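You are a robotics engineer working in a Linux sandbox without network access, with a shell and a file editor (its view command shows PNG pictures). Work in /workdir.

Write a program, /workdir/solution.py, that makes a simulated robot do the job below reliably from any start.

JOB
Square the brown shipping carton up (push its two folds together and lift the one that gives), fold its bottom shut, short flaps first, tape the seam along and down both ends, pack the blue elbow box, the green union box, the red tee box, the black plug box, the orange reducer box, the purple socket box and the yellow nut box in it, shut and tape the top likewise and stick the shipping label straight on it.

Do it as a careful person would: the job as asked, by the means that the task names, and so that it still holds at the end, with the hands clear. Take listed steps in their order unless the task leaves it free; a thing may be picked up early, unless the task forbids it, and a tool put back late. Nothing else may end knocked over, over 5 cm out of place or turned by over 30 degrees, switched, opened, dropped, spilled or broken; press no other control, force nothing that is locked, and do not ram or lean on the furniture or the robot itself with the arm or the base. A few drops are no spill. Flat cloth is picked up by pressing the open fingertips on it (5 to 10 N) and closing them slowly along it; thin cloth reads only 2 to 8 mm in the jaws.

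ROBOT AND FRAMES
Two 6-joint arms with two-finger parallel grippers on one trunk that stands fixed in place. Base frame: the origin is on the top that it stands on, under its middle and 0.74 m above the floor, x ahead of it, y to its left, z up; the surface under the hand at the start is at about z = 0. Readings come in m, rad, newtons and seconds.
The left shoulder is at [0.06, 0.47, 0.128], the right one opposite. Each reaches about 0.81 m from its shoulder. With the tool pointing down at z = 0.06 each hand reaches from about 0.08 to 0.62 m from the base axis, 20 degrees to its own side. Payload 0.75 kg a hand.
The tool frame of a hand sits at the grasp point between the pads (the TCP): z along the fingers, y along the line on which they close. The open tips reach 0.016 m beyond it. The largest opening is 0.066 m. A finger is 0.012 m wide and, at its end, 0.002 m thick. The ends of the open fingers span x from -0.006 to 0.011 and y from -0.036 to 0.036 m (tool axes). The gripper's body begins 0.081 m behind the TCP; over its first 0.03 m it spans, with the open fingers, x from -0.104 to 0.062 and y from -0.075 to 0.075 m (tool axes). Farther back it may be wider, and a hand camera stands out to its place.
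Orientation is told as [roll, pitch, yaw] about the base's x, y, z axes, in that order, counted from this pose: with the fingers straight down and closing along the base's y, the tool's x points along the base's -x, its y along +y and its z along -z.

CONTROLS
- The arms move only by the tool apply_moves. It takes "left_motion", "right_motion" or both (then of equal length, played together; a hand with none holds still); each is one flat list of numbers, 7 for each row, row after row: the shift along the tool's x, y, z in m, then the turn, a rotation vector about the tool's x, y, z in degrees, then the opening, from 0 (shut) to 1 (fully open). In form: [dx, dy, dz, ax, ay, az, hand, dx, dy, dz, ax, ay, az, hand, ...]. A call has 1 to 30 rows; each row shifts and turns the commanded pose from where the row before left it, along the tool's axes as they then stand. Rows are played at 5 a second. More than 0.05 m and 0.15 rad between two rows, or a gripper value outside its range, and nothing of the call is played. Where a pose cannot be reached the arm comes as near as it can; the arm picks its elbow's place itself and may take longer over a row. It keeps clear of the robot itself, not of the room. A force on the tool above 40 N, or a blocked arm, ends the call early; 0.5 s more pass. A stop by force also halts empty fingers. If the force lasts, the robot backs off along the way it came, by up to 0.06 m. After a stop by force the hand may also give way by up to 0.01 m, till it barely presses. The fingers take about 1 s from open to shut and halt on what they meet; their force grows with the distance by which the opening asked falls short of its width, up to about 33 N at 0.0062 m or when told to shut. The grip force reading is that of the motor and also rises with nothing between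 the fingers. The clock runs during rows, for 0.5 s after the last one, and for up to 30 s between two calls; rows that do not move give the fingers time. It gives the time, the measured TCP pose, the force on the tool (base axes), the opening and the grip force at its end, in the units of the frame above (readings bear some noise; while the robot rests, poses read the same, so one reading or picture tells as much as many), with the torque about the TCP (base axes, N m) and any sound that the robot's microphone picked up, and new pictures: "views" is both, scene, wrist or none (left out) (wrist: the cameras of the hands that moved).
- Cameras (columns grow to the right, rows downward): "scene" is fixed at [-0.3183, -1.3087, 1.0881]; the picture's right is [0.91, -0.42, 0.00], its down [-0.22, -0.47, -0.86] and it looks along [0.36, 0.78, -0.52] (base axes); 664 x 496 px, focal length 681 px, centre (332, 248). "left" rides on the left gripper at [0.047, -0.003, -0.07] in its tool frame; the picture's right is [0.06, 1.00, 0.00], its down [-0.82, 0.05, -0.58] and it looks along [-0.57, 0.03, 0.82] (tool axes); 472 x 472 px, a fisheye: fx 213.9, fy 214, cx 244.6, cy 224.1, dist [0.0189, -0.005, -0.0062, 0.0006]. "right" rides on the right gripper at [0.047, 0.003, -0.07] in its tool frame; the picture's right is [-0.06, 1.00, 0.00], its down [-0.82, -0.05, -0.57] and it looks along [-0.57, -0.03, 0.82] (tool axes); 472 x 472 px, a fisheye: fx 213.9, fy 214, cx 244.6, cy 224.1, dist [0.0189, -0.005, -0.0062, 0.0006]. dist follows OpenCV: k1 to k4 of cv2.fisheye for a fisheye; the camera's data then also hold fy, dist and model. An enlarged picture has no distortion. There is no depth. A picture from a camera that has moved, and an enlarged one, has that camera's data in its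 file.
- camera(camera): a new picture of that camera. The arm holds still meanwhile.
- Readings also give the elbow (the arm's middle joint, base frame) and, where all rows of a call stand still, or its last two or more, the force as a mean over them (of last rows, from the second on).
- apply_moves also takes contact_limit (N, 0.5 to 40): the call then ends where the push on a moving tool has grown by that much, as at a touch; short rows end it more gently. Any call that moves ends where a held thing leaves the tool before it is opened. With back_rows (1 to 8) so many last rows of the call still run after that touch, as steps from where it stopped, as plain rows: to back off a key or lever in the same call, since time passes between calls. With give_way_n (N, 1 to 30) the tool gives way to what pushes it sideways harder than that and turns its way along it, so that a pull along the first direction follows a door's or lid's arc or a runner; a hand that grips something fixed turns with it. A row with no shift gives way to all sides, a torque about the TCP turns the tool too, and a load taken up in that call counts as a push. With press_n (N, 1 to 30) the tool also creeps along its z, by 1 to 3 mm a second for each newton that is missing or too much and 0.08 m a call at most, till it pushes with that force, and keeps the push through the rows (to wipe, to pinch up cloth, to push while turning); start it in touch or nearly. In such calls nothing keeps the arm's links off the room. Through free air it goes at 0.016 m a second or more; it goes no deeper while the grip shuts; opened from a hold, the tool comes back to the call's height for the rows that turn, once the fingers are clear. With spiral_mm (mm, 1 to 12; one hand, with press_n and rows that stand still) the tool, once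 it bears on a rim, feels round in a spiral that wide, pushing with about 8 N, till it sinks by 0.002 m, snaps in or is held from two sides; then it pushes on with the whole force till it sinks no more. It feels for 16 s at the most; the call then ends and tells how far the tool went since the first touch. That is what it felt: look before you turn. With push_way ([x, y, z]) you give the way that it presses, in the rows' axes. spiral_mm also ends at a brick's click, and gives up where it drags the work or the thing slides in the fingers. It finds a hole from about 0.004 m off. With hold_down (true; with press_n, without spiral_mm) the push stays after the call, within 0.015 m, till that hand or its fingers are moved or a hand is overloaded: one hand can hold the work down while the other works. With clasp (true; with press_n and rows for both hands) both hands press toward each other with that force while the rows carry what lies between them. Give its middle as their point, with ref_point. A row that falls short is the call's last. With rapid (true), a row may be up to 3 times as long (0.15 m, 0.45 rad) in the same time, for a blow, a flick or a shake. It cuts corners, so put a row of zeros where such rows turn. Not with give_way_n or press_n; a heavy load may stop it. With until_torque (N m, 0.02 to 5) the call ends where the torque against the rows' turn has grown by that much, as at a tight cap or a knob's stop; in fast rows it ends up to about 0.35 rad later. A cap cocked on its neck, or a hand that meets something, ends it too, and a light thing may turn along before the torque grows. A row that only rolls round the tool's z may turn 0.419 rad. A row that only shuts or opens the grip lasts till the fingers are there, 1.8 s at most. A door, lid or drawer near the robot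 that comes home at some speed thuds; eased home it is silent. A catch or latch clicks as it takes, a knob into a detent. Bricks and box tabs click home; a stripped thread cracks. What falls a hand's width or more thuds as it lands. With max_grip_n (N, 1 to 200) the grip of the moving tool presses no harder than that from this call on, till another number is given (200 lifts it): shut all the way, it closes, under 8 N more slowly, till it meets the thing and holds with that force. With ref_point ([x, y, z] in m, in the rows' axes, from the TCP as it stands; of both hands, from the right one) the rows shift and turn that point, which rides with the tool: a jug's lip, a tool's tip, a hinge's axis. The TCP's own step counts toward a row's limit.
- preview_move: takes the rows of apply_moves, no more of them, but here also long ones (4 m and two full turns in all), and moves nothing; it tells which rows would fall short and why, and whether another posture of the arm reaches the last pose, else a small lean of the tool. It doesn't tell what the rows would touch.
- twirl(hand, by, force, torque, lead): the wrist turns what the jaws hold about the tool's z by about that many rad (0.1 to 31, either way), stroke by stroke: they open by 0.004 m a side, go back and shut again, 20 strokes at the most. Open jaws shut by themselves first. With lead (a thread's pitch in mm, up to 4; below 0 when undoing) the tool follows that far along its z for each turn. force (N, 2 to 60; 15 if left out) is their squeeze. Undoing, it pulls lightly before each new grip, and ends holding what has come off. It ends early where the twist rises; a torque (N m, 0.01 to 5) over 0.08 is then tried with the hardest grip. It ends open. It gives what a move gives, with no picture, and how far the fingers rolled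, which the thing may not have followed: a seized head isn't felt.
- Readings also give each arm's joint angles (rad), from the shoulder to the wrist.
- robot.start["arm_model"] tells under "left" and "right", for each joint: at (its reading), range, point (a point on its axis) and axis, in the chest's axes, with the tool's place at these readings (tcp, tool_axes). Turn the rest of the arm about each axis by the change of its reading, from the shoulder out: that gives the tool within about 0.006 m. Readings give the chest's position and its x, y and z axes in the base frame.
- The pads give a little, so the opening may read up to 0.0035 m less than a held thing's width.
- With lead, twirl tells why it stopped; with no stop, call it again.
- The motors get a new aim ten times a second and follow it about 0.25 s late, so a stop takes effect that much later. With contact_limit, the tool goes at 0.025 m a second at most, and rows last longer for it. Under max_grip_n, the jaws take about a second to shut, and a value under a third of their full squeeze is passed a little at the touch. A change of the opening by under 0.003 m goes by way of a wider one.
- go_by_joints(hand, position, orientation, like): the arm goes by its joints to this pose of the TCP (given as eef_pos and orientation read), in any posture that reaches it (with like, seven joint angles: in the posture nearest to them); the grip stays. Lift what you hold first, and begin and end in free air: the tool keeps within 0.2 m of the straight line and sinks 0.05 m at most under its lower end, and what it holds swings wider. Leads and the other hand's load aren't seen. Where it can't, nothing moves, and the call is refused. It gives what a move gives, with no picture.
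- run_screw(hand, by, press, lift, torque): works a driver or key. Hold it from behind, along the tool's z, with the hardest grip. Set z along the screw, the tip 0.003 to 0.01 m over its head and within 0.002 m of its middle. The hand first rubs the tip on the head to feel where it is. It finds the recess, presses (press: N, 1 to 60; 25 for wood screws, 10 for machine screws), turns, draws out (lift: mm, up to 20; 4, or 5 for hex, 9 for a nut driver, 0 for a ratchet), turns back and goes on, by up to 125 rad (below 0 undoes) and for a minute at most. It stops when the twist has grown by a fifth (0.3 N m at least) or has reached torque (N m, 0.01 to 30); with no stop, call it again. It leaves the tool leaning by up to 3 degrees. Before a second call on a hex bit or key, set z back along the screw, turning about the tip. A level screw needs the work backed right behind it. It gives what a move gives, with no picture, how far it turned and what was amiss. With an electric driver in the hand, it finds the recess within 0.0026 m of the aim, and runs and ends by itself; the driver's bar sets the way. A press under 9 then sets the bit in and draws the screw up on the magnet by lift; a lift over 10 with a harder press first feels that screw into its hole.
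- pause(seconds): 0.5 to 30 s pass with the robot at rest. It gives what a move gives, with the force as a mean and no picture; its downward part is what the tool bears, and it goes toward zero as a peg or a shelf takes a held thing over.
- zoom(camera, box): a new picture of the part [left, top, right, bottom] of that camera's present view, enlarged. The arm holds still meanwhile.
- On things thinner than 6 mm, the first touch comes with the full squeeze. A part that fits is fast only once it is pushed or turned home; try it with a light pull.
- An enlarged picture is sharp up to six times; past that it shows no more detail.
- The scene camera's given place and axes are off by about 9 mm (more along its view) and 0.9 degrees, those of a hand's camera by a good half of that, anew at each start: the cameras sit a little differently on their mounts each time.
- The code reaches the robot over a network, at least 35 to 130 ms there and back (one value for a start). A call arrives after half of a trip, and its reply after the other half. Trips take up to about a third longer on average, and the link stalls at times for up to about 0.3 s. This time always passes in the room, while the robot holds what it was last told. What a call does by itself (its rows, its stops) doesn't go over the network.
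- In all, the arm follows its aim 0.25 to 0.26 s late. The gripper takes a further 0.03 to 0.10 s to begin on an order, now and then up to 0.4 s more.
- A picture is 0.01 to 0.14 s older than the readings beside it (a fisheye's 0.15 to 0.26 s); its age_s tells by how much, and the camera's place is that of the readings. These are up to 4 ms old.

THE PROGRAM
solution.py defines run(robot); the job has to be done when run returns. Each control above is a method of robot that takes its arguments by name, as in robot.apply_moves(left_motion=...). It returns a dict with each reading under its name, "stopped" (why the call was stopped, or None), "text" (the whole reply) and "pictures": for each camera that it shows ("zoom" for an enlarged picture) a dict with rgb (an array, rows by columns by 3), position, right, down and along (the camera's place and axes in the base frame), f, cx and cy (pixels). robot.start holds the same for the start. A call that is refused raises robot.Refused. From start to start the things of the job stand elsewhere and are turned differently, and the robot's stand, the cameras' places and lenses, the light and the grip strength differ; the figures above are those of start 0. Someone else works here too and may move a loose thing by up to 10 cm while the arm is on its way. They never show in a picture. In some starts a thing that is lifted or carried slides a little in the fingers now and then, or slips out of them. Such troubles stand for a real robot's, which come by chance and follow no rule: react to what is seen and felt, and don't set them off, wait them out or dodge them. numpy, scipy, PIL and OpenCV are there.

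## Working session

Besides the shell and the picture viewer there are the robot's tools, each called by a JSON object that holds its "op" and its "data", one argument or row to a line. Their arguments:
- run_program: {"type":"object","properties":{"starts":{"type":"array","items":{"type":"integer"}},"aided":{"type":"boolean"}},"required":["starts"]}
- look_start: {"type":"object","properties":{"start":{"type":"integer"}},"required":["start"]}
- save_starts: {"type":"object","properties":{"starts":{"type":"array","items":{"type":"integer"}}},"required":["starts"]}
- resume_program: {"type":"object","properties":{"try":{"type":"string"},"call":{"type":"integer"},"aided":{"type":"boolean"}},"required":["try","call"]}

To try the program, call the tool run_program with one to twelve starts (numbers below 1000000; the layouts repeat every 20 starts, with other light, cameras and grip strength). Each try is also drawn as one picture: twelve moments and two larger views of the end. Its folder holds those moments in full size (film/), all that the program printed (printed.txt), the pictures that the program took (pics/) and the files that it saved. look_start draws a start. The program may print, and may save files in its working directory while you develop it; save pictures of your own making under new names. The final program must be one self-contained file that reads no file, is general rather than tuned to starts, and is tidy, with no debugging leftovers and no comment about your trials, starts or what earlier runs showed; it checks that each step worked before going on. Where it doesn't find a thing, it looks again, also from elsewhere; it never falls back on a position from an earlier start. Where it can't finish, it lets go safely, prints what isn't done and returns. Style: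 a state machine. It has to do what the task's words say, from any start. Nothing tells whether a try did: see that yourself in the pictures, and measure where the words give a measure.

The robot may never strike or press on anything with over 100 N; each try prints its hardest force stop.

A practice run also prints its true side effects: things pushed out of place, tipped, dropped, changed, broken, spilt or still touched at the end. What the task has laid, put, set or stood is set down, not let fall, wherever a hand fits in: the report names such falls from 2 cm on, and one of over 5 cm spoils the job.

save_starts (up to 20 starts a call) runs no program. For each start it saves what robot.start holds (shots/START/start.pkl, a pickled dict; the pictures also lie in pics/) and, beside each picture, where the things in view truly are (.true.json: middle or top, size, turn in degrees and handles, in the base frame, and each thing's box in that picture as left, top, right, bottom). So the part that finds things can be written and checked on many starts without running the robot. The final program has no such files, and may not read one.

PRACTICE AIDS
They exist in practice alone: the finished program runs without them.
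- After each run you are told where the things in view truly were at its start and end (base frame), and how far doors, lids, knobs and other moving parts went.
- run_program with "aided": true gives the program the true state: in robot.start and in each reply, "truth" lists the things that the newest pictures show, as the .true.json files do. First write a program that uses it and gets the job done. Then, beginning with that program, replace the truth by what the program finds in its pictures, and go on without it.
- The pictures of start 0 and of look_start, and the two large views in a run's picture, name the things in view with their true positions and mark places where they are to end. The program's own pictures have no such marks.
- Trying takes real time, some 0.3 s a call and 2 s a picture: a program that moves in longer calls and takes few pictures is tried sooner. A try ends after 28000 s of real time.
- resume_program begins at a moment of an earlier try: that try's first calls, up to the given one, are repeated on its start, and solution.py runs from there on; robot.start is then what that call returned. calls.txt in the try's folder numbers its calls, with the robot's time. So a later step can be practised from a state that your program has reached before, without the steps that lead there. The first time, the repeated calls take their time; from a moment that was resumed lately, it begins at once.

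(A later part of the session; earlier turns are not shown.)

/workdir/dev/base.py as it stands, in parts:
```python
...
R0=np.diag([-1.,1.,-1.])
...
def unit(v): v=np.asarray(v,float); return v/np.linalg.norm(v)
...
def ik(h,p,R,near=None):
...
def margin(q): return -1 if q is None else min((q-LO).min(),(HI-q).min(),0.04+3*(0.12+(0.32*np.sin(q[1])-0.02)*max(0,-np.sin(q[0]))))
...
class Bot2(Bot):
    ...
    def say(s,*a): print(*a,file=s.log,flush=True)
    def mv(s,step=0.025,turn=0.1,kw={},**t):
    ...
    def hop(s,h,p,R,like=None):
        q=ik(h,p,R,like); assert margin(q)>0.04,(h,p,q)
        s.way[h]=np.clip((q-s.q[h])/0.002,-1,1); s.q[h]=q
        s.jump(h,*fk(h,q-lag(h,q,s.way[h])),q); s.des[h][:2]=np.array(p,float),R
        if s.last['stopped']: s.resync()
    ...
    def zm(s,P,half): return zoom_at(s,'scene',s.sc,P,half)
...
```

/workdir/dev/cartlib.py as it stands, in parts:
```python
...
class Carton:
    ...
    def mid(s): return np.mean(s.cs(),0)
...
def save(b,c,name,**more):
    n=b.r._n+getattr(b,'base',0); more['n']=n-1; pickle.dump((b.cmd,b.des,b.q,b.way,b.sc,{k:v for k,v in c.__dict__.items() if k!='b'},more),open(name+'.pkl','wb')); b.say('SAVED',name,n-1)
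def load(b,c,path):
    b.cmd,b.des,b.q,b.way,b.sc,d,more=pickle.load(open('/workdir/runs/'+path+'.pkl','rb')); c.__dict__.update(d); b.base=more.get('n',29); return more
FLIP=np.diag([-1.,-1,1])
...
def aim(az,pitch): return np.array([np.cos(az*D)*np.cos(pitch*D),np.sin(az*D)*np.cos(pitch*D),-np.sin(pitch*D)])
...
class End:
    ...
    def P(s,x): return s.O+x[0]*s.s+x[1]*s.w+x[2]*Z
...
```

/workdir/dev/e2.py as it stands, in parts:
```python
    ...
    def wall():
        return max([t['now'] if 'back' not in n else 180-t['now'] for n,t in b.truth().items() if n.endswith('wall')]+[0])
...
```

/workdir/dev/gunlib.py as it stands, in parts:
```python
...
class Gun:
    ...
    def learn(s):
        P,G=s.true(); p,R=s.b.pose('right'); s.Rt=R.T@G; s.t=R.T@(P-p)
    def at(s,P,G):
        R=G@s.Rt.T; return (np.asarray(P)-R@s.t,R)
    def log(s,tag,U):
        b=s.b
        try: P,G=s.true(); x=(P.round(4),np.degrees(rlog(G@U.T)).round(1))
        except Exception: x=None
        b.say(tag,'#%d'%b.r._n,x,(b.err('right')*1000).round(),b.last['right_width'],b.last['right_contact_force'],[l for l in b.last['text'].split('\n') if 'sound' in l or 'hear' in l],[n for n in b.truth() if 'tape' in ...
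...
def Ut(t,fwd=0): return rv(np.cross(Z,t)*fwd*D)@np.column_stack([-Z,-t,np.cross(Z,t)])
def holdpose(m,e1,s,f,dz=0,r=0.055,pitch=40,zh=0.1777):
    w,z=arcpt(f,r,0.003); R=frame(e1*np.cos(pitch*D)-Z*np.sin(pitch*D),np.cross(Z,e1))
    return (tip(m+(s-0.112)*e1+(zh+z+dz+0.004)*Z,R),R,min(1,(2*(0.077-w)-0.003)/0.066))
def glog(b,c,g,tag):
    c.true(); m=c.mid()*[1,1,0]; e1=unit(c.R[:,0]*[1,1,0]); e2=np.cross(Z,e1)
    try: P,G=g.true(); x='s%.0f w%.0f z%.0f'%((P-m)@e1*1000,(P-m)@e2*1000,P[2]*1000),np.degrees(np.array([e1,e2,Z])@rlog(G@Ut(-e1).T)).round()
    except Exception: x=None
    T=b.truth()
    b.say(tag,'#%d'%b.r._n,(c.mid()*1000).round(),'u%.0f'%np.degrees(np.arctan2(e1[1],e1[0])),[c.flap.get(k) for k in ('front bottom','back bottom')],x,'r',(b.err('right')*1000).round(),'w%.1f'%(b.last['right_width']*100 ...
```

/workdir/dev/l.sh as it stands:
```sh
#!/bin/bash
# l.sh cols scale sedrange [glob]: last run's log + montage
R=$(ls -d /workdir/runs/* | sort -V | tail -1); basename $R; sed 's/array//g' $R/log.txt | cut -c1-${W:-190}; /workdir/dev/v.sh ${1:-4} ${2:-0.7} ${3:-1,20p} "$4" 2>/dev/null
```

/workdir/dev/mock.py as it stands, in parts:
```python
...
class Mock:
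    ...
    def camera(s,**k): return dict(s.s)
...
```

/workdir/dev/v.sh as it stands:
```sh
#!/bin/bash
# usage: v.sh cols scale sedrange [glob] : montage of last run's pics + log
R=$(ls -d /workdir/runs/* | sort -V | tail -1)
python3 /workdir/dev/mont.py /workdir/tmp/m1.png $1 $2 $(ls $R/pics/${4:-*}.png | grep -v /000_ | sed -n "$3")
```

View /workdir/tmp/m1.png

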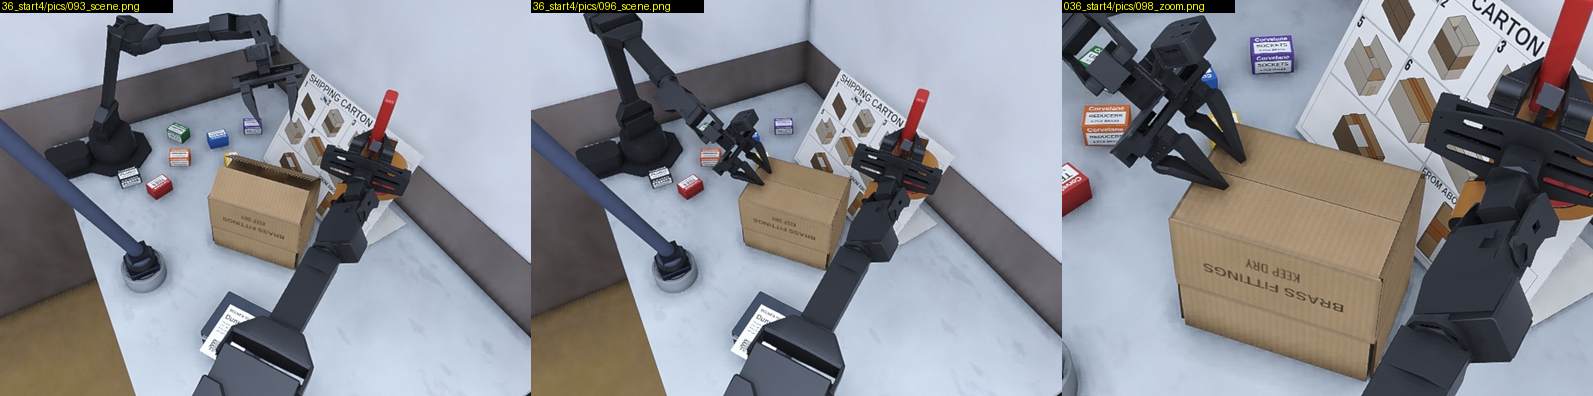

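```bash
cd /workdir; cat > dev/e18.py <<'E'
def run(robot):
    b=Bot2(robot); c=Carton(b); load(b,c,'036_start4/gun'); c.log('','scene'); g=Gun(b); g.learn()
    m=c.mid()*[1,1,0]; e1=unit(c.R[:,0]*[1,1,0]); t=-e1
    def go(*P,step=0.008):
        b.mv(right=[g.at(m+s*e1+z*Z,Ut(t,f)) for s,z,f in P],step=step); glog(b,c,g,P[-1])
    go((0.15,0.13,0),step=0.02); g.learn()
    go((0.128,0.13,0)); go((0.115,0.13,0)); robot.camera(camera='right'); robot.camera(camera='scene')
    go((0.115,0.165,0)); b.zm(m+0.1*e1+0.15*Z,0.1)
    go((0.115,0.18,0),(0.105,0.185,0),(0.09,0.18,0)); b.zm(m+0.1*e1+0.15*Z,0.1)
    go((0.0,0.178,0)); b.zm(m+0.1*e1+0.15*Z,0.1); robot.camera(camera='right')
    save(b,c,'mid',Rt=g.Rt,t=g.t)
    go((-0.02,0.24,0)); b.zm(m+0.05*e1+0.17*Z,0.13)
E
cat dev/base.py dev/cartlib.py dev/gunlib.py dev/e18.py > solution.py
```

```text
(no output)
```

{"op": "resume_program", "data": {
  "try": "036_start4",
  "call": 77,
  "aided": true
}}

```text
start 4: the program crashed; ended at 173 s after 1 calls; force stops 0; side effects: order carton back bottom is still touched; order carton front bottom is still touched; oc gun is still touched; picture: runs/037_start4/film.png
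truly, at the start (base frame, m): brown shipping carton middle [0.308, 0.052, 0.002], turned -83.0 degrees; blue elbow box middle [0.357, 0.365, 0.018], turned 173.0 degrees; brown shipping carton inside top [0.263, 0.047, 0.079], turned -83.0 degrees; green union box middle [0.259, 0.45, 0.018], turned -59.0 degrees; red tee box middle [0.125, 0.249, 0.018], turned -162.0 degrees; black plug box middle [0.062, 0.328, 0.018], turned -2.0 degrees; orange reducer box middle [0.221, 0.338, 0.018], turned -26.0 degrees; purple socket box middle [0.484, 0.371, 0.018], turned -23.0 degrees; yellow nut box middle [0.349, 0.243, 0.018], turned 74.0 degrees; shipping label middle [0.102, -0.268, 0.075], turned -58.0 degrees; red tape gun middle [0.375, -0.471, 0.029], turned -7.0 degrees; label feeder middle [0.124, -0.254, 0.038], turned -58.0 degrees; brown shipping carton right wall middle [0.329, -0.132, 0.004], turned to 2.0 degrees (shut 90.0, open 0.0); brown shipping carton right top flap middle [0.413, -0.122, 0.004], turned to -0.0 degrees (shut 90.0, open 0.0); brown shipping carton right bottom flap middle [0.245, -0.141, 0.004], turned to -0.0 degrees (shut 90.0, open 0.0); brown shipping carton back wall middle [0.325, -0.097, 0.011], turned to 178.0 degrees (shut 90.0, open 0.0)
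truly, at the end (base frame, m): brown shipping carton middle [0.252, -0.077, 0.126], turned -49.0 degrees; blue elbow box middle [0.357, 0.365, 0.018], turned 173.0 degrees; brown shipping carton inside top [0.31, -0.027, 0.171], turned -49.0 degrees; green union box middle [0.259, 0.45, 0.018], turned -59.0 degrees; red tee box middle [0.125, 0.249, 0.018], turned -162.0 degrees; black plug box middle [0.062, 0.328, 0.018], turned -2.0 degrees; orange reducer box middle [0.221, 0.338, 0.018], turned -26.0 degrees; purple socket box middle [0.484, 0.371, 0.018], turned -23.0 degrees; yellow nut box middle [0.349, 0.243, 0.018], turned 74.0 degrees; shipping label middle [0.102, -0.268, 0.075], turned -58.0 degrees; brown shipping carton left bottom flap middle [0.262, 0.029, 0.173], turned to 89.7 degrees (shut 90.0, open 0.0); brown shipping carton left wall middle [0.237, 0.058, 0.126], turned to 89.9 degrees (shut 90.0, open 0.0); red tape gun middle [0.463, -0.194, 0.341], turned 79.0 degrees; brown shipping carton front bottom flap middle [0.281, -0.052, 0.178], turned to 89.1 degrees (shut 90.0, open 0.0); brown shipping carton back bottom flap middle [0.339, -0.002, 0.177], turned to 90.0 degrees (shut 90.0, open 0.0); brown shipping carton back wall middle [0.368, 0.023, 0.126], turned to 90.1 degrees (shut 90.0, open 0.0)
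truly, parts that move: brown shipping carton right wall turns from 90 (shut) to 0 (open) degrees: 2 at the start, 2 to 2 on the way, 2 at the end; brown shipping carton right top flap turns from 90 (shut) to 0 (open) degrees: -0 at the start, -0 to -0 on the way, -0 at the end; brown shipping carton right bottom flap turns from 90 (shut) to 0 (open) degrees: -0 at the start, -0 to 87.1 on the way, 87.1 at the end; brown shipping carton back wall turns from 90 (shut) to 0 (open) degrees: 178 at the start, 90.1 to 178 on the way, 90.1 at the end; brown shipping carton back bottom flap turns from 90 (shut) to 0 (open) degrees: 51.7 at the start, 51.7 to 90 on the way, 90 at the end; brown shipping carton front bottom flap turns from 90 (shut) to 0 (open) degrees: 51.7 at the start, 51.7 to 89.1 on the way, 89.1 at the end; brown shipping carton left bottom flap turns from 90 (shut) to 0 (open) degrees: 87.1 at the start, 87.1 to 89.7 on the way, 89.7 at the end; brown shipping carton left wall turns from 90 (shut) to 0 (open) degrees: 89.9 at the start, 89.9 to 89.9 on the way, 89.9 at the end
Traceback (most recent call last):
  File "solution.py", line 375, in run
    go((0.15,0.13,0),step=0.02); g.learn()
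    ~~^^^^^^^^^^^^^^^^^^^^^^^^^
  File "solution.py", line 374, in go
    b.mv(right=[g.at(m+s*e1+z*Z,Ut(t,f)) for s,z,f in P],step=step); glog(b,c,g,P[-1])
    ~~~~^^^^^^^^^^^^^^^^^^^^^^^^^^^^^^^^^^^^^^^^^^^^^^^^^^^^^^^^^^^
  File "solution.py", line 144, in mv
    if margin(q)<0.04: raise RuntimeError(f'ik {h} {p} {q}')
                       ^^^^^^^^^^^^^^^^^^^^^^^^^^^^^^^^^^^^^
RuntimeError: ik right [ 0.4266 -0.1626  0.3313] [ 0.6886 -0.2222  2.0844  3.0361  0.211   0.0491]
```

```bash
cd /workdir; dev/l.sh 3 0.8 '3,9p'
```

```text
037_start4
 #2 mid [310 -27 126] u-49/0 v [ 0. -0. -1.] a90 bB90 fB89 lB89 | l[-1 -4 13] F[ 0  0 15] r[ 2  1 -4] F[-6 -6 -7] 
```

View /workdir/tmp/m1.png

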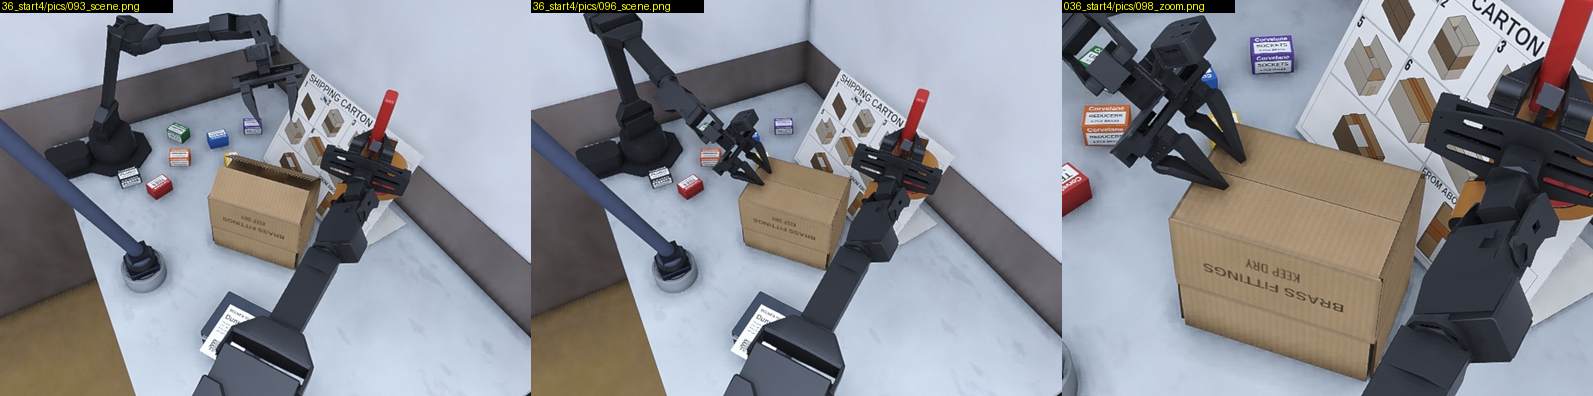

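```bash
cd /workdir; cat > tmp/t.py <<'E'
exec(open('/workdir/dev/mock.py').read())
b=Bot2(Mock()); g=Gun(b)
def path(m,az,f0,f1,f2,zt=0.192):
    e1=aim(az,0); t=-e1; P=[(0.15,zt-0.06,f0),(0.126,zt-0.06,f0),(0.126,zt,f0)]+[(s,zt,f0+(f1-f0)*min(1,(0.126-s)/0.1)) for s in np.linspace(0.11,-0.11,12)]+[(-0.126,zt-0.06*k,f1+(f2-f1)*k) for k in (0,.3,.6,1)]
    return [g.at(np.array(m)+s*e1+z*Z,Ut(t,f)) for s,z,f in P]
def ev(P):
    out=[]
    for w in (0,1):
        q=ik('right',*P[0]); 
        if q is None: return None
        if w: q=ik('right',*P[0],q+[0,0,0,np.pi*(1 if q[3]<0 else -1),-2*q[4],np.pi*(1 if q[5]<0 else -1)])
        q0=q; m=9; dq=0
        for p,R in P:
            n=ik('right',p,R,q)
            if n is None: m=-9; break
            dq=max(dq,np.abs(n-q).max()); q=n; m=min(m,margin(q))
        out.append((round(m,2) if dq<1.5 else -5,round(dq,1),q0.round(1),q.round(1)))
    return max(out,key=lambda x:x[0])
for az in (-75,-60,-50,-35,-20,0,20):
    for f0 in (0,-25,-45): print(az,f0,ev(path((0.31,-0.027,0),az,f0,0,45)))
E
python3 tmp/t.py
```

```text
-75 0 (-9, np.float64(0.3), array([ 1.1, -0.3,  2.3, -1.9,  0.9, -1.1]), array([ 1.5,  0.6,  0.8, -1.5,  1.3, -1.9]))
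-75 -25 (-9, np.float64(0.3), array([ 0.8, -0.5,  2.5, -2.2,  0.7, -0.4]), array([ 1.5,  0.6,  0.8, -1.5,  1.3, -1.9]))
-75 -45 (-5, np.float64(6.0), array([ 0.6, -0.4,  2.7,  0.5, -0.7, -2.8]), array([ 1.5,  0.6,  0.8,  1.6, -1.3,  1.2]))
-60 0 (np.float64(0.4), np.float64(0.4), array([ 0.8, -0.3,  2.2, -2.4,  0.5, -0.7]), array([ 1.6,  0.8,  0.8, -1.6,  1.1, -2.3]))
-60 -25 (-5, np.float64(6.1), array([ 0.5, -0.3,  2.3,  3.1,  0.5,  0.5]), array([ 1.6,  0.8,  0.8, -1.6,  1.1, -2.3]))
-60 -45 (-5, np.float64(6.0), array([ 0.3, -0.2,  2.4,  2.8,  0.7,  1. ]), array([ 1.6,  0.8,  0.8, -1.6,  1.1, -2.3]))
-50 0 (-5, np.float64(6.0), array([ 0.7, -0.2,  2.2,  3.1,  0.4,  0. ]), array([ 1.7,  0.5,  1.2, -1.7,  1. , -2.1]))
-50 -25 (-5, np.float64(5.8), array([ 0.4, -0.1,  2.2,  2.6,  0.6,  0.9]), array([ 1.7,  0.5,  1.2, -1.7,  1. , -2.1]))
-50 -45 (-5, np.float64(5.7), array([0.3, 0. , 2.2, 2.5, 0.8, 1.3]), array([ 1.7,  0.5,  1.2, -1.7,  1. , -2.1]))
-35 0 (-5, np.float64(2.8), array([ 0.6, -0. ,  2. ,  2.3,  0.5,  0.8]), array([ 1.7,  0.3,  1.7,  1.2, -0.8,  1.3]))
-35 -25 (-5, np.float64(2.7), array([0.4, 0.1, 1.9, 2.1, 0.7, 1.3]), array([ 1.7,  0.3,  1.7,  1.2, -0.8,  1.3]))
-35 -45 (-5, np.float64(2.7), array([0.3, 0.3, 1.8, 2.1, 0.9, 1.6]), array([ 1.7,  0.3,  1.7,  1.2, -0.8,  1.3]))
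-20 0 (-5, np.float64(2.8), array([0.5, 0.2, 1.7, 1.9, 0.8, 1.1]), array([ 1.7,  0. ,  2. ,  0.9, -0.7,  1.6]))
-20 -25 (-5, np.float64(2.8), array([0.4, 0.4, 1.5, 1.8, 0.9, 1.6]), array([ 1.7,  0. ,  2. ,  0.9, -0.7,  1.6]))
-20 -45 (-5, np.float64(2.8), array([0.3, 0.6, 1.3, 1.8, 1. , 1.9]), array([ 1.7,  0. ,  2. ,  0.9, -0.7,  1.6]))
0 0 (np.float64(0.01), np.float64(0.9), array([0.5, 0.5, 1.2, 1.6, 1.1, 1.4]), array([ 1.5, -0.3,  2.3,  3. ,  0.5, -0.7]))
0 -25 (np.float64(0.01), np.float64(0.9), array([0.4, 0.9, 0.7, 1.6, 1.1, 2.1]), array([ 1.5, -0.3,  2.3,  3. ,  0.5, -0.7]))
0 -45 None
20 0 None
20 -25 None
20 -45 None
```

```bash
cd /workdir; cat > dev/e18.py <<'E'
def run(robot):
    b=Bot2(robot); c=Carton(b); load(b,c,'036_start4/gun'); c.log('','scene'); g=Gun(b); g.learn()
    m=c.mid()*[1,1,0]; e1=unit(c.R[:,0]*[1,1,0]); t=-e1
    def go(*P,step=0.008):
        b.mv(right=[g.at(m+s*e1+z*Z,Ut(t,f)) for s,z,f in P],step=step); glog(b,c,g,P[-1])
    f=10
    b.hop('right',*g.at(m+0.17*e1+0.24*Z,Ut(t,f+5)),np.array([0.7,-0.2,2.2,0.4,-0.4,2.6])); b.say(b.q['right'])
    go((0.15,0.2,f),(0.15,0.13,f),step=0.02); g.learn(); save(b,c,'pre',Rt=g.Rt,t=g.t)
    go((0.128,0.13,f)); go((0.115,0.13,f)); robot.camera(camera='right'); robot.camera(camera='scene')
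    go((0.115,0.165,f)); b.zm(m+0.1*e1+0.15*Z,0.1)
    go((0.115,0.18,f),(0.105,0.185,f),(0.09,0.18,f)); b.zm(m+0.1*e1+0.15*Z,0.1)
    go((0.0,0.178,0)); b.zm(m+0.1*e1+0.15*Z,0.1); robot.camera(camera='left')
    save(b,c,'mid',Rt=g.Rt,t=g.t)
    go((-0.02,0.24,0)); b.zm(m+0.05*e1+0.17*Z,0.13)
E
cat dev/base.py dev/cartlib.py dev/gunlib.py dev/e18.py > solution.py
cat >> tmp/t.py <<'E'
print(ev(path((0.31,-0.027,0),-49,10,0,45)))
E
python3 tmp/t.py | tail -1
```

```text
(np.float64(0.28), np.float64(0.4), array([ 0.8, -0.2,  2.1,  0.2, -0.4,  2.8]), array([ 1.7,  0.5,  1.3,  1.4, -1. ,  1.1]))
```

{"op": "resume_program", "data": {
  "try": "036_start4",
  "call": 77,
  "aided": true
}}

```text
start 4: the program ran to its end; ended at 187 s after 16 calls; force stops 0; side effects: order carton back bottom is still touched; order carton front bottom is still touched; oc gun is still touched; picture: runs/038_start4/film.png
truly, at the start (base frame, m): brown shipping carton middle [0.308, 0.052, 0.002], turned -83.0 degrees; blue elbow box middle [0.357, 0.365, 0.018], turned 173.0 degrees; brown shipping carton inside top [0.263, 0.047, 0.079], turned -83.0 degrees; green union box middle [0.259, 0.45, 0.018], turned -59.0 degrees; red tee box middle [0.125, 0.249, 0.018], turned -162.0 degrees; black plug box middle [0.062, 0.328, 0.018], turned -2.0 degrees; orange reducer box middle [0.221, 0.338, 0.018], turned -26.0 degrees; purple socket box middle [0.484, 0.371, 0.018], turned -23.0 degrees; yellow nut box middle [0.349, 0.243, 0.018], turned 74.0 degrees; shipping label middle [0.102, -0.268, 0.075], turned -58.0 degrees; red tape gun middle [0.375, -0.471, 0.029], turned -7.0 degrees; label feeder middle [0.124, -0.254, 0.038], turned -58.0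 degrees; brown shipping carton right wall middle [0.329, -0.132, 0.004], turned to 2.0 degrees (shut 90.0, open 0.0); brown shipping carton right top flap middle [0.413, -0.122, 0.004], turned to -0.0 degrees (shut 90.0, open 0.0); brown shipping carton right bottom flap middle [0.245, -0.141, 0.004], turned to -0.0 degrees (shut 90.0, open 0.0); brown shipping carton back wall middle [0.325, -0.097, 0.011], turned to 178.0 degrees (shut 90.0, open 0.0)
truly, at the end (base frame, m): brown shipping carton middle [0.239, -0.065, 0.126], turned -51.0 degrees; brown shipping carton inside top [0.299, -0.016, 0.171], turned -51.0 degrees; green union box middle [0.259, 0.45, 0.018], turned -59.0 degrees; red tee box middle [0.125, 0.249, 0.018], turned -162.0 degrees; black plug box middle [0.062, 0.328, 0.018], turned -2.0 degrees; orange reducer box middle [0.221, 0.338, 0.018], turned -26.0 degrees; shipping label middle [0.102, -0.268, 0.075], turned -58.0 degrees; brown shipping carton left bottom flap middle [0.253, 0.041, 0.173], turned to 90.0 degrees (shut 90.0, open 0.0); brown shipping carton front bottom flap middle [0.269, -0.041, 0.177], turned to 89.9 degrees (shut 90.0, open 0.0); brown shipping carton left wall middle [0.229, 0.071, 0.126], turned to 89.6 degrees (shut 90.0, open 0.0); brown shipping carton back bottom flap middle [0.33, 0.007, 0.177], turned to 90.3 degrees (shut 90.0, open 0.0); red tape gun middle [0.328, -0.043, 0.365], turned 98.0 degrees; brown shipping carton back wall middle [0.36, 0.031, 0.126], turned to 90.4 degrees (shut 90.0, open 0.0); brown shipping carton right bottom flap middle [0.346, -0.074, 0.173], turned to 90.0 degrees (shut 90.0, open 0.0); brown shipping carton front top flap middle [0.24, -0.064, 0.038], turned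 to 1.4 degrees (shut 90.0, open 0.0); brown shipping carton right wall middle [0.37, -0.104, 0.126], turned to 89.6 degrees (shut 90.0, open 0.0)
truly, parts that move: brown shipping carton right wall turns from 90 (shut) to 0 (open) degrees: 2 at the start, 2 to 89.6 on the way, 89.6 at the end; brown shipping carton right top flap turns from 90 (shut) to 0 (open) degrees: -0 at the start, -0 to -0 on the way, -0 at the end; brown shipping carton right bottom flap turns from 90 (shut) to 0 (open) degrees: -0 at the start, -0 to 90 on the way, 90 at the end; brown shipping carton back wall turns from 90 (shut) to 0 (open) degrees: 178 at the start, 90.1 to 178 on the way, 90.4 at the end; brown shipping carton left bottom flap turns from 90 (shut) to 0 (open) degrees: 89.7 at the start, 89.7 to 90 on the way, 90 at the end; brown shipping carton left wall turns from 90 (shut) to 0 (open) degrees: 89.9 at the start, 89.6 to 89.9 on the way, 89.6 at the end; brown shipping carton front bottom flap turns from 90 (shut) to 0 (open) degrees: 89.1 at the start, 89.1 to 89.9 on the way, 89.9 at the end; brown shipping carton back bottom flap turns from 90 (shut) to 0 (open) degrees: 90 at the start, 90 to 90.3 on the way, 90.3 at the end
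```

```bash
cd /workdir; dev/l.sh 3 0.8 '2,9p'
```

```text
038_start4
 #2 mid [310 -27 126] u-49/0 v [ 0. -0. -1.] a90 bB90 fB89 lB89 | l[-1 -4 13] F[ 0  0 15] r[ 2  1 -4] F[-6 -6 -7] 
[ 0.8305 -0.2558  1.7859  2.3382 -0.2005  0.4793]
(0.15, 0.13, 10) #4 [310. -27. 126.] u-49 [89.4, 90.3] ('s146 w-8 z116', ([-3., -9.,  1.])) r [-0.  3. -6.] w21.5 l [-1. -4. 13.] [] []
SAVED pre 80
(0.128, 0.13, 10) #5 [310. -27. 126.] u-49 [89.5, 90.3] ('s127 w-3 z123', ([ -1., -10.,  -0.])) r [ 0. -0. -7.] w21.5 l [-1. -4. 13.] [] []
(0.115, 0.13, 10) #6 [310. -27. 126.] u-49 [89.5, 90.3] ('s126 w-3 z123', ([ -1., -12.,  -1.])) r [ 4. -4. -6.] w21.5 l [-1. -4. 13.] [] []
(0.115, 0.165, 10) #9 [310. -27. 127.] u-49 [89.6, 90.3] ('s128 w1 z156', ([ -1., -13.,  -1.])) r [ 5.  0. -9.] w21.5 l [-1. -4. 13.] [] []
(0.09, 0.18, 10) #11 [308. -24. 129.] u-49 [89.7, 90.3] ('s126 w2 z178', ([ -0., -18.,  -2.])) r [ 7. -5. -3.] w22.6 l [-1. -4. 14.] ['heard: rip'] []
(0.0, 0.178, 0) #13 [302. -17. 136.] u-49 [89.8, 90.3] ('s123 w7 z180', ([  1., -28.,  -2.])) r [13. -8. -3.] w28.2 l [-2. -4. 16.] ['heard: rip'] []
SAVED mid 91
(-0.02, 0.24, 0) #16 [299. -17. 126.] u-51 [89.9, 90.3] ('s-13 w6 z225', ([1., 1., 1.])) r [ 0.  1. -7.] w21.8 l [-2. -4. 13.] ['heard: rip, snap'] []
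```

View /workdir/tmp/m1.png

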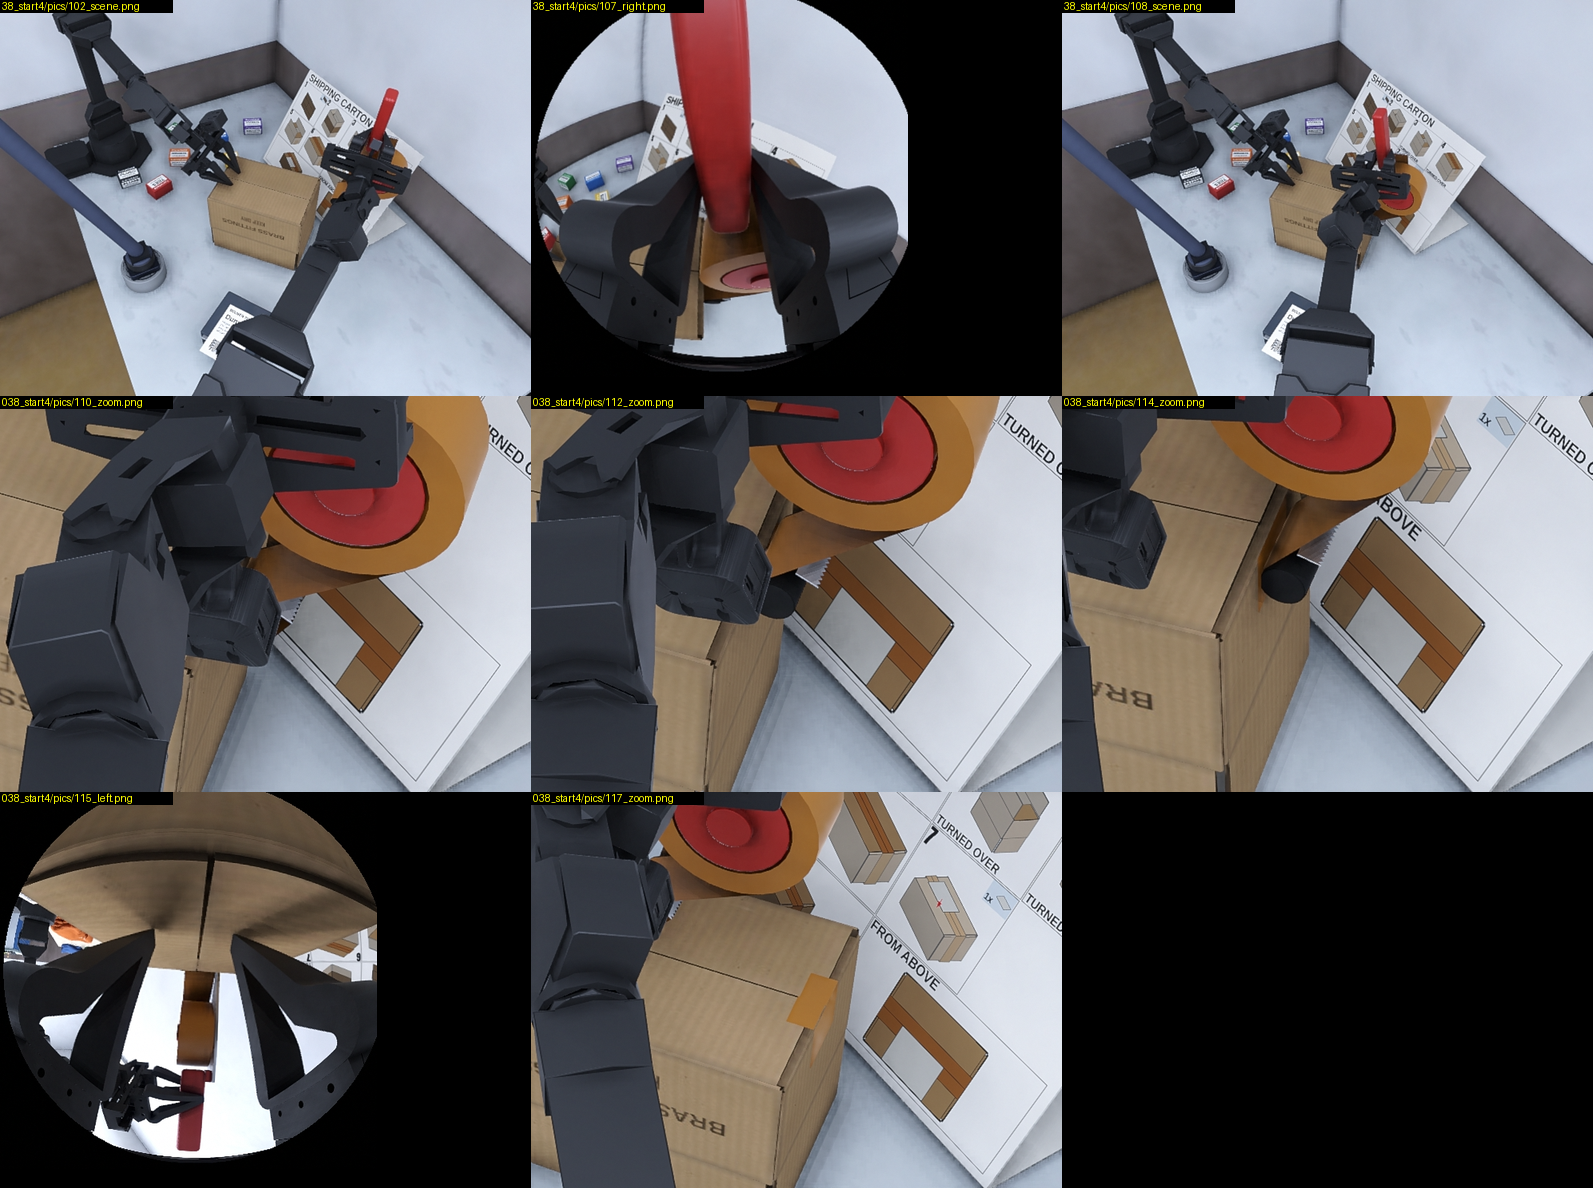

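```bash
cd /workdir
cat > dev/e19.py <<'E'
def run(robot):
    b=Bot2(robot); c=Carton(b); mo=load(b,c,'038_start4/pre'); c.log('','scene'); g=Gun(b); g.Rt,g.t=mo['Rt'],mo['t']
    m=c.mid()*[1,1,0]; e1=unit(c.R[:,0]*[1,1,0]); t=-e1
    def H(s,f,dz=0): p,R,w=holdpose(m,e1,s,f,dz); return p,R@FLIP,w
    b.mv(left=[H(0.04,70),H(0.04,51),H(0.04,51,0.02),H(0.12,51,0.02),H(0.12,51),H(0.12,70),H(0.12,90),H(0.12,90,-0.012)],step=0.012); c.log('held','scene')
    def go(*P,step=0.008):
        b.mv(right=[g.at(m+s*e1+z*Z,Ut(t,f)) for s,z,f in P],step=step); glog(b,c,g,P[-1])
    f=10
    go((0.128,0.14,f),(0.118,0.14,f)); go((0.118,0.17,f)); go((0.118,0.19,f)); go((0.118,0.205,f)); b.zm(m+0.1*e1+0.15*Z,0.1)
    go((0.10,0.205,f)); go((0.085,0.195,5)); go((0.07,0.18,0)); b.zm(m+0.1*e1+0.15*Z,0.1)
    b.mv(left=[H(0.12,90,0.01),H(0.0,90,0.05),H(-0.06,90,0.08)],step=0.02); c.log('left off','scene')
    save(b,c,'top',Rt=g.Rt,t=g.t)
    go((0.0,0.18,0)); go((-0.06,0.18,0)); b.zm(m+0.03*e1+0.17*Z,0.13); robot.camera(camera='left')
    save(b,c,'mid',Rt=g.Rt,t=g.t)
    for z in (0.2,0.21,0.22,0.235,0.25): go((-0.06,z,0))
    b.zm(m+0.03*e1+0.17*Z,0.13)
E
cat dev/base.py dev/cartlib.py dev/gunlib.py dev/e19.py > solution.py
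```

```text
(no output)
```

{"op": "resume_program", "data": {
  "try": "038_start4",
  "call": 80,
  "aided": true
}}

```text
start 4: the program crashed; ended at 197 s after 13 calls; force stops 0; side effects: order carton front bottom is still touched; oc gun is still touched; picture: runs/039_start4/film.png
truly, at the start (base frame, m): brown shipping carton middle [0.308, 0.052, 0.002], turned -83.0 degrees; blue elbow box middle [0.357, 0.365, 0.018], turned 173.0 degrees; brown shipping carton inside top [0.263, 0.047, 0.079], turned -83.0 degrees; green union box middle [0.259, 0.45, 0.018], turned -59.0 degrees; red tee box middle [0.125, 0.249, 0.018], turned -162.0 degrees; black plug box middle [0.062, 0.328, 0.018], turned -2.0 degrees; orange reducer box middle [0.221, 0.338, 0.018], turned -26.0 degrees; purple socket box middle [0.484, 0.371, 0.018], turned -23.0 degrees; yellow nut box middle [0.349, 0.243, 0.018], turned 74.0 degrees; shipping label middle [0.102, -0.268, 0.075], turned -58.0 degrees; red tape gun middle [0.375, -0.471, 0.029], turned -7.0 degrees; label feeder middle [0.124, -0.254, 0.038], turned -58.0 degrees; brown shipping carton right wall middle [0.329, -0.132, 0.004], turned to 2.0 degrees (shut 90.0, open 0.0); brown shipping carton right top flap middle [0.413, -0.122, 0.004], turned to -0.0 degrees (shut 90.0, open 0.0); brown shipping carton right bottom flap middle [0.245, -0.141, 0.004], turned to -0.0 degrees (shut 90.0, open 0.0); brown shipping carton back wall middle [0.325, -0.097, 0.011], turned to 178.0 degrees (shut 90.0, open 0.0)
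truly, at the end (base frame, m): brown shipping carton middle [0.271, -0.056, 0.126], turned -53.0 degrees; blue elbow box middle [0.357, 0.365, 0.018], turned 173.0 degrees; brown shipping carton inside top [0.333, -0.01, 0.171], turned -53.0 degrees; green union box middle [0.259, 0.45, 0.018], turned -59.0 degrees; red tee box middle [0.125, 0.249, 0.018], turned -162.0 degrees; black plug box middle [0.062, 0.328, 0.018], turned -2.0 degrees; orange reducer box middle [0.221, 0.338, 0.018], turned -26.0 degrees; purple socket box middle [0.484, 0.371, 0.018], turned -23.0 degrees; shipping label middle [0.102, -0.268, 0.075], turned -58.0 degrees; brown shipping carton front bottom flap middle [0.299, -0.036, 0.194], turned to 63.9 degrees (shut 90.0, open 0.0); red tape gun middle [0.401, -0.128, 0.335], turned -44.0 degrees; brown shipping carton back bottom flap middle [0.37, 0.018, 0.201], turned to 51.6 degrees (shut 90.0, open 0.0); brown shipping carton left bottom flap middle [0.289, 0.049, 0.175], turned to 88.0 degrees (shut 90.0, open 0.0); brown shipping carton right bottom flap middle [0.377, -0.069, 0.175], turned to 88.0 degrees (shut 90.0, open 0.0); brown shipping carton back wall middle [0.394, 0.036, 0.126], turned to 90.1 degrees (shut 90.0, open 0.0); brown shipping carton left wall middle [0.266, 0.079, 0.126], turned to 89.9 degrees (shut 90.0, open 0.0)
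truly, parts that move: brown shipping carton right wall turns from 90 (shut) to 0 (open) degrees: 2 at the start, 2 to 2 on the way, 2 at the end; brown shipping carton right top flap turns from 90 (shut) to 0 (open) degrees: -0 at the start, -0 to -0 on the way, -0 at the end; brown shipping carton right bottom flap turns from 90 (shut) to 0 (open) degrees: -0 at the start, -0 to 88.5 on the way, 88 at the end; brown shipping carton back wall turns from 90 (shut) to 0 (open) degrees: 178 at the start, 90.1 to 178 on the way, 90.1 at the end; brown shipping carton left bottom flap turns from 90 (shut) to 0 (open) degrees: 89.7 at the start, 88 to 90 on the way, 88 at the end; brown shipping carton left wall turns from 90 (shut) to 0 (open) degrees: 89.9 at the start, 89.9 to 89.9 on the way, 89.9 at the end; brown shipping carton front bottom flap turns from 90 (shut) to 0 (open) degrees: 89.1 at the start, 63.7 to 89.4 on the way, 63.9 at the end; brown shipping carton back bottom flap turns from 90 (shut) to 0 (open) degrees: 90 at the start, 51.6 to 90.3 on the way, 51.6 at the end
Traceback (most recent call last):
  File "solution.py", line 380, in run
    b.mv(left=[H(0.12,90,0.01),H(0.0,90,0.05),H(-0.06,90,0.08)],step=0.02); c.log('left off','scene')
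    ~~~~^^^^^^^^^^^^^^^^^^^^^^^^^^^^^^^^^^^^^^^^^^^^^^^^^^^^^^^^^^^^^^^^^^
  File "solution.py", line 144, in mv
    if margin(q)<0.04: raise RuntimeError(f'ik {h} {p} {q}')
                       ^^^^^^^^^^^^^^^^^^^^^^^^^^^^^^^^^^^^^
RuntimeError: ik left [0.1994 0.1012 0.2675] [-1.4163 -0.3335  2.0217  0.6248  0.766   2.2808]
```

```bash
cd /workdir; dev/l.sh 3 0.8 '3,9p'
```

```text
039_start4
 #2 mid [310 -27 126] u-49/0 v [ 0. -0. -1.] a90 bB90 fB89 lB89 | l[-1 -4 13] F[ 0  0 14] r[ 0  3 -6] F[0 0 2] 
held #5 mid [333 -10 126] u-53/0 v [ 0.  0. -1.] a90 bB51 fB63 lB88 rB87 | l[ 2 -4 18] F[ 0 -6 18] r[ -1   3 -10] F[-2 -2 -1] 
(0.118, 0.14, 10) #6 [333. -10. 126.] u-53 [63.8, 51.6] ('s126 w-20 z135', ([ -1., -11.,   3.])) r [ 5. -2. -5.] w21.5 l [ 2. -4. 18.] [] []
(0.118, 0.17, 10) #7 [333. -10. 126.] u-53 [63.9, 51.6] ('s127 w-20 z160', ([ -1., -12.,   3.])) r [  4.   0. -10.] w21.5 l [ 2. -4. 18.] [] []
(0.118, 0.19, 10) #8 [333. -10. 126.] u-53 [63.9, 51.6] ('s121 w-19 z184', ([ -0., -12.,   3.])) r [ 1.  0. -6.] w21.5 l [ 2. -4. 18.] [] []
(0.118, 0.205, 10) #9 [333. -10. 126.] u-53 [63.9, 51.6] ('s119 w-20 z198', ([ -1., -11.,   4.])) r [ 1.  2. -9.] w21.5 l [ 2. -4. 18.] [] []
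(0.1, 0.205, 10) #11 [333. -10. 126.] u-53 [63.9, 51.6] ('s119 w-18 z200', ([  0., -14.,   2.])) r [ 7. -4. -6.] w22.0 l [ 2. -3. 18.] [] []
(0.085, 0.195, 5) #12 [333. -10. 126.] u-53 [63.9, 51.6] ('s115 w-14 z189', ([  1., -12.,   3.])) r [ 7. -4. -6.] w22.2 l [ 2. -3. 18.] [] []
(0.07, 0.18, 0) #13 [333. -10. 126.] u-53 [63.9, 51.6] ('s116 w-14 z186', ([  1., -12.,   3.])) r [ 6. -4.  7.] w23.1 l [ 2. -3. 18.] [] []
```

View /workdir/tmp/m1.png

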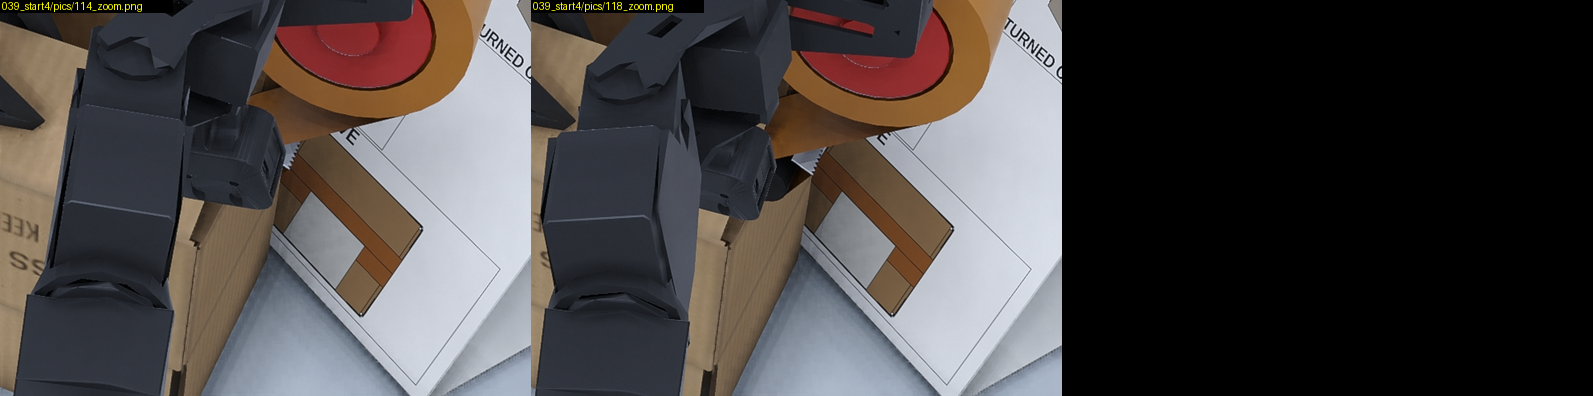

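```bash
cd /workdir; python3 - <<'E'
s=open('dev/e19.py').read()
s=s.replace("def H(s,f,dz=0): p,R,w=holdpose(m,e1,s,f,dz); return p,R@FLIP,w","def H(s,f,dz=0,pitch=60): p,R,w=holdpose(m,e1,s,f,dz,pitch=pitch); return p,R@FLIP,w")
s=s.replace("[H(0.04,70),H(0.04,51),H(0.04,51,0.02),H(0.12,51,0.02),H(0.12,51),","[H(0.04,70,0,40),H(0.04,51,0,40),H(0.04,51,0.03,40),H(0.12,51,0.03),H(0.12,51),")
s=s.replace("b.mv(left=[H(0.12,90,0.01),H(0.0,90,0.05),H(-0.06,90,0.08)],step=0.02)","b.mv(left=[H(0.12,90,0.02),H(0.08,90,0.05)],step=0.02); b.hop('left',np.array([0.36,0.3,0.25]),R0)")
open('dev/e19.py','w').write(s)
E
cat dev/base.py dev/cartlib.py dev/gunlib.py dev/e19.py > solution.py
```

```text
(no output)
```

{"op": "resume_program", "data": {
  "try": "038_start4",
  "call": 80,
  "aided": true
}}

```text
start 4: the program ran to its end; ended at 213 s after 26 calls; force stops 0; side effects: oc gun is still touched; picture: runs/040_start4/film.png
truly, at the start (base frame, m): brown shipping carton middle [0.308, 0.052, 0.002], turned -83.0 degrees; blue elbow box middle [0.357, 0.365, 0.018], turned 173.0 degrees; brown shipping carton inside top [0.263, 0.047, 0.079], turned -83.0 degrees; green union box middle [0.259, 0.45, 0.018], turned -59.0 degrees; red tee box middle [0.125, 0.249, 0.018], turned -162.0 degrees; black plug box middle [0.062, 0.328, 0.018], turned -2.0 degrees; orange reducer box middle [0.221, 0.338, 0.018], turned -26.0 degrees; purple socket box middle [0.484, 0.371, 0.018], turned -23.0 degrees; yellow nut box middle [0.349, 0.243, 0.018], turned 74.0 degrees; shipping label middle [0.102, -0.268, 0.075], turned -58.0 degrees; red tape gun middle [0.375, -0.471, 0.029], turned -7.0 degrees; label feeder middle [0.124, -0.254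, 0.038], turned -58.0 degrees; brown shipping carton right wall middle [0.329, -0.132, 0.004], turned to 2.0 degrees (shut 90.0, open 0.0); brown shipping carton right top flap middle [0.413, -0.122, 0.004], turned to -0.0 degrees (shut 90.0, open 0.0); brown shipping carton right bottom flap middle [0.245, -0.141, 0.004], turned to -0.0 degrees (shut 90.0, open 0.0); brown shipping carton back wall middle [0.325, -0.097, 0.011], turned to 178.0 degrees (shut 90.0, open 0.0)
truly, at the end (base frame, m): brown shipping carton middle [0.157, 0.103, 0.127], turned -59.0 degrees; blue elbow box middle [0.357, 0.365, 0.018], turned 173.0 degrees; green union box middle [0.259, 0.45, 0.018], turned -59.0 degrees; red tee box middle [0.125, 0.249, 0.018], turned -162.0 degrees; black plug box middle [0.062, 0.328, 0.018], turned -2.0 degrees; orange reducer box middle [0.221, 0.338, 0.018], turned -26.0 degrees; purple socket box middle [0.484, 0.371, 0.018], turned -23.0 degrees; yellow nut box middle [0.349, 0.243, 0.018], turned 74.0 degrees; shipping label middle [0.102, -0.268, 0.075], turned -58.0 degrees; red tape gun middle [0.3, -0.013, 0.382], turned -153.0 degrees; brown shipping carton back bottom flap middle [0.264, 0.166, 0.201], turned to 51.4 degrees (shut 90.0, open 0.0); brown shipping carton back wall middle [0.289, 0.181, 0.127], turned to 90.1 degrees (shut 90.0, open 0.0); brown shipping carton left bottom flap middle [0.186, 0.206, 0.175], turned to 87.1 degrees (shut 90.0, open 0.0); brown shipping carton left wall middle [0.166, 0.239, 0.127], turned to 89.9 degrees (shut 90.0, open 0.0); brown shipping carton back top flap middle [0.289, 0.181, 0.038], turned to 1.3 degrees (shut 90.0, open 0.0); brown shipping carton right bottom flap middle [0.261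, 0.079, 0.175], turned to 87.1 degrees (shut 90.0, open 0.0)
truly, parts that move: brown shipping carton right wall turns from 90 (shut) to 0 (open) degrees: 2 at the start, 2 to 89.9 on the way, 89.9 at the end; brown shipping carton right top flap turns from 90 (shut) to 0 (open) degrees: -0 at the start, -0 to -0 on the way, -0 at the end; brown shipping carton right bottom flap turns from 90 (shut) to 0 (open) degrees: -0 at the start, -0 to 88.7 on the way, 87.1 at the end; brown shipping carton back wall turns from 90 (shut) to 0 (open) degrees: 178 at the start, 89.9 to 178 on the way, 90.1 at the end; brown shipping carton left bottom flap turns from 90 (shut) to 0 (open) degrees: 89.7 at the start, 87.1 to 90 on the way, 87.1 at the end; brown shipping carton left wall turns from 90 (shut) to 0 (open) degrees: 89.9 at the start, 89.9 to 89.9 on the way, 89.9 at the end; brown shipping carton front bottom flap turns from 90 (shut) to 0 (open) degrees: 89.1 at the start, 51.4 to 89.4 on the way, 51.4 at the end; brown shipping carton back bottom flap turns from 90 (shut) to 0 (open) degrees: 90 at the start, 51.4 to 90.3 on the way, 51.4 at the end
```

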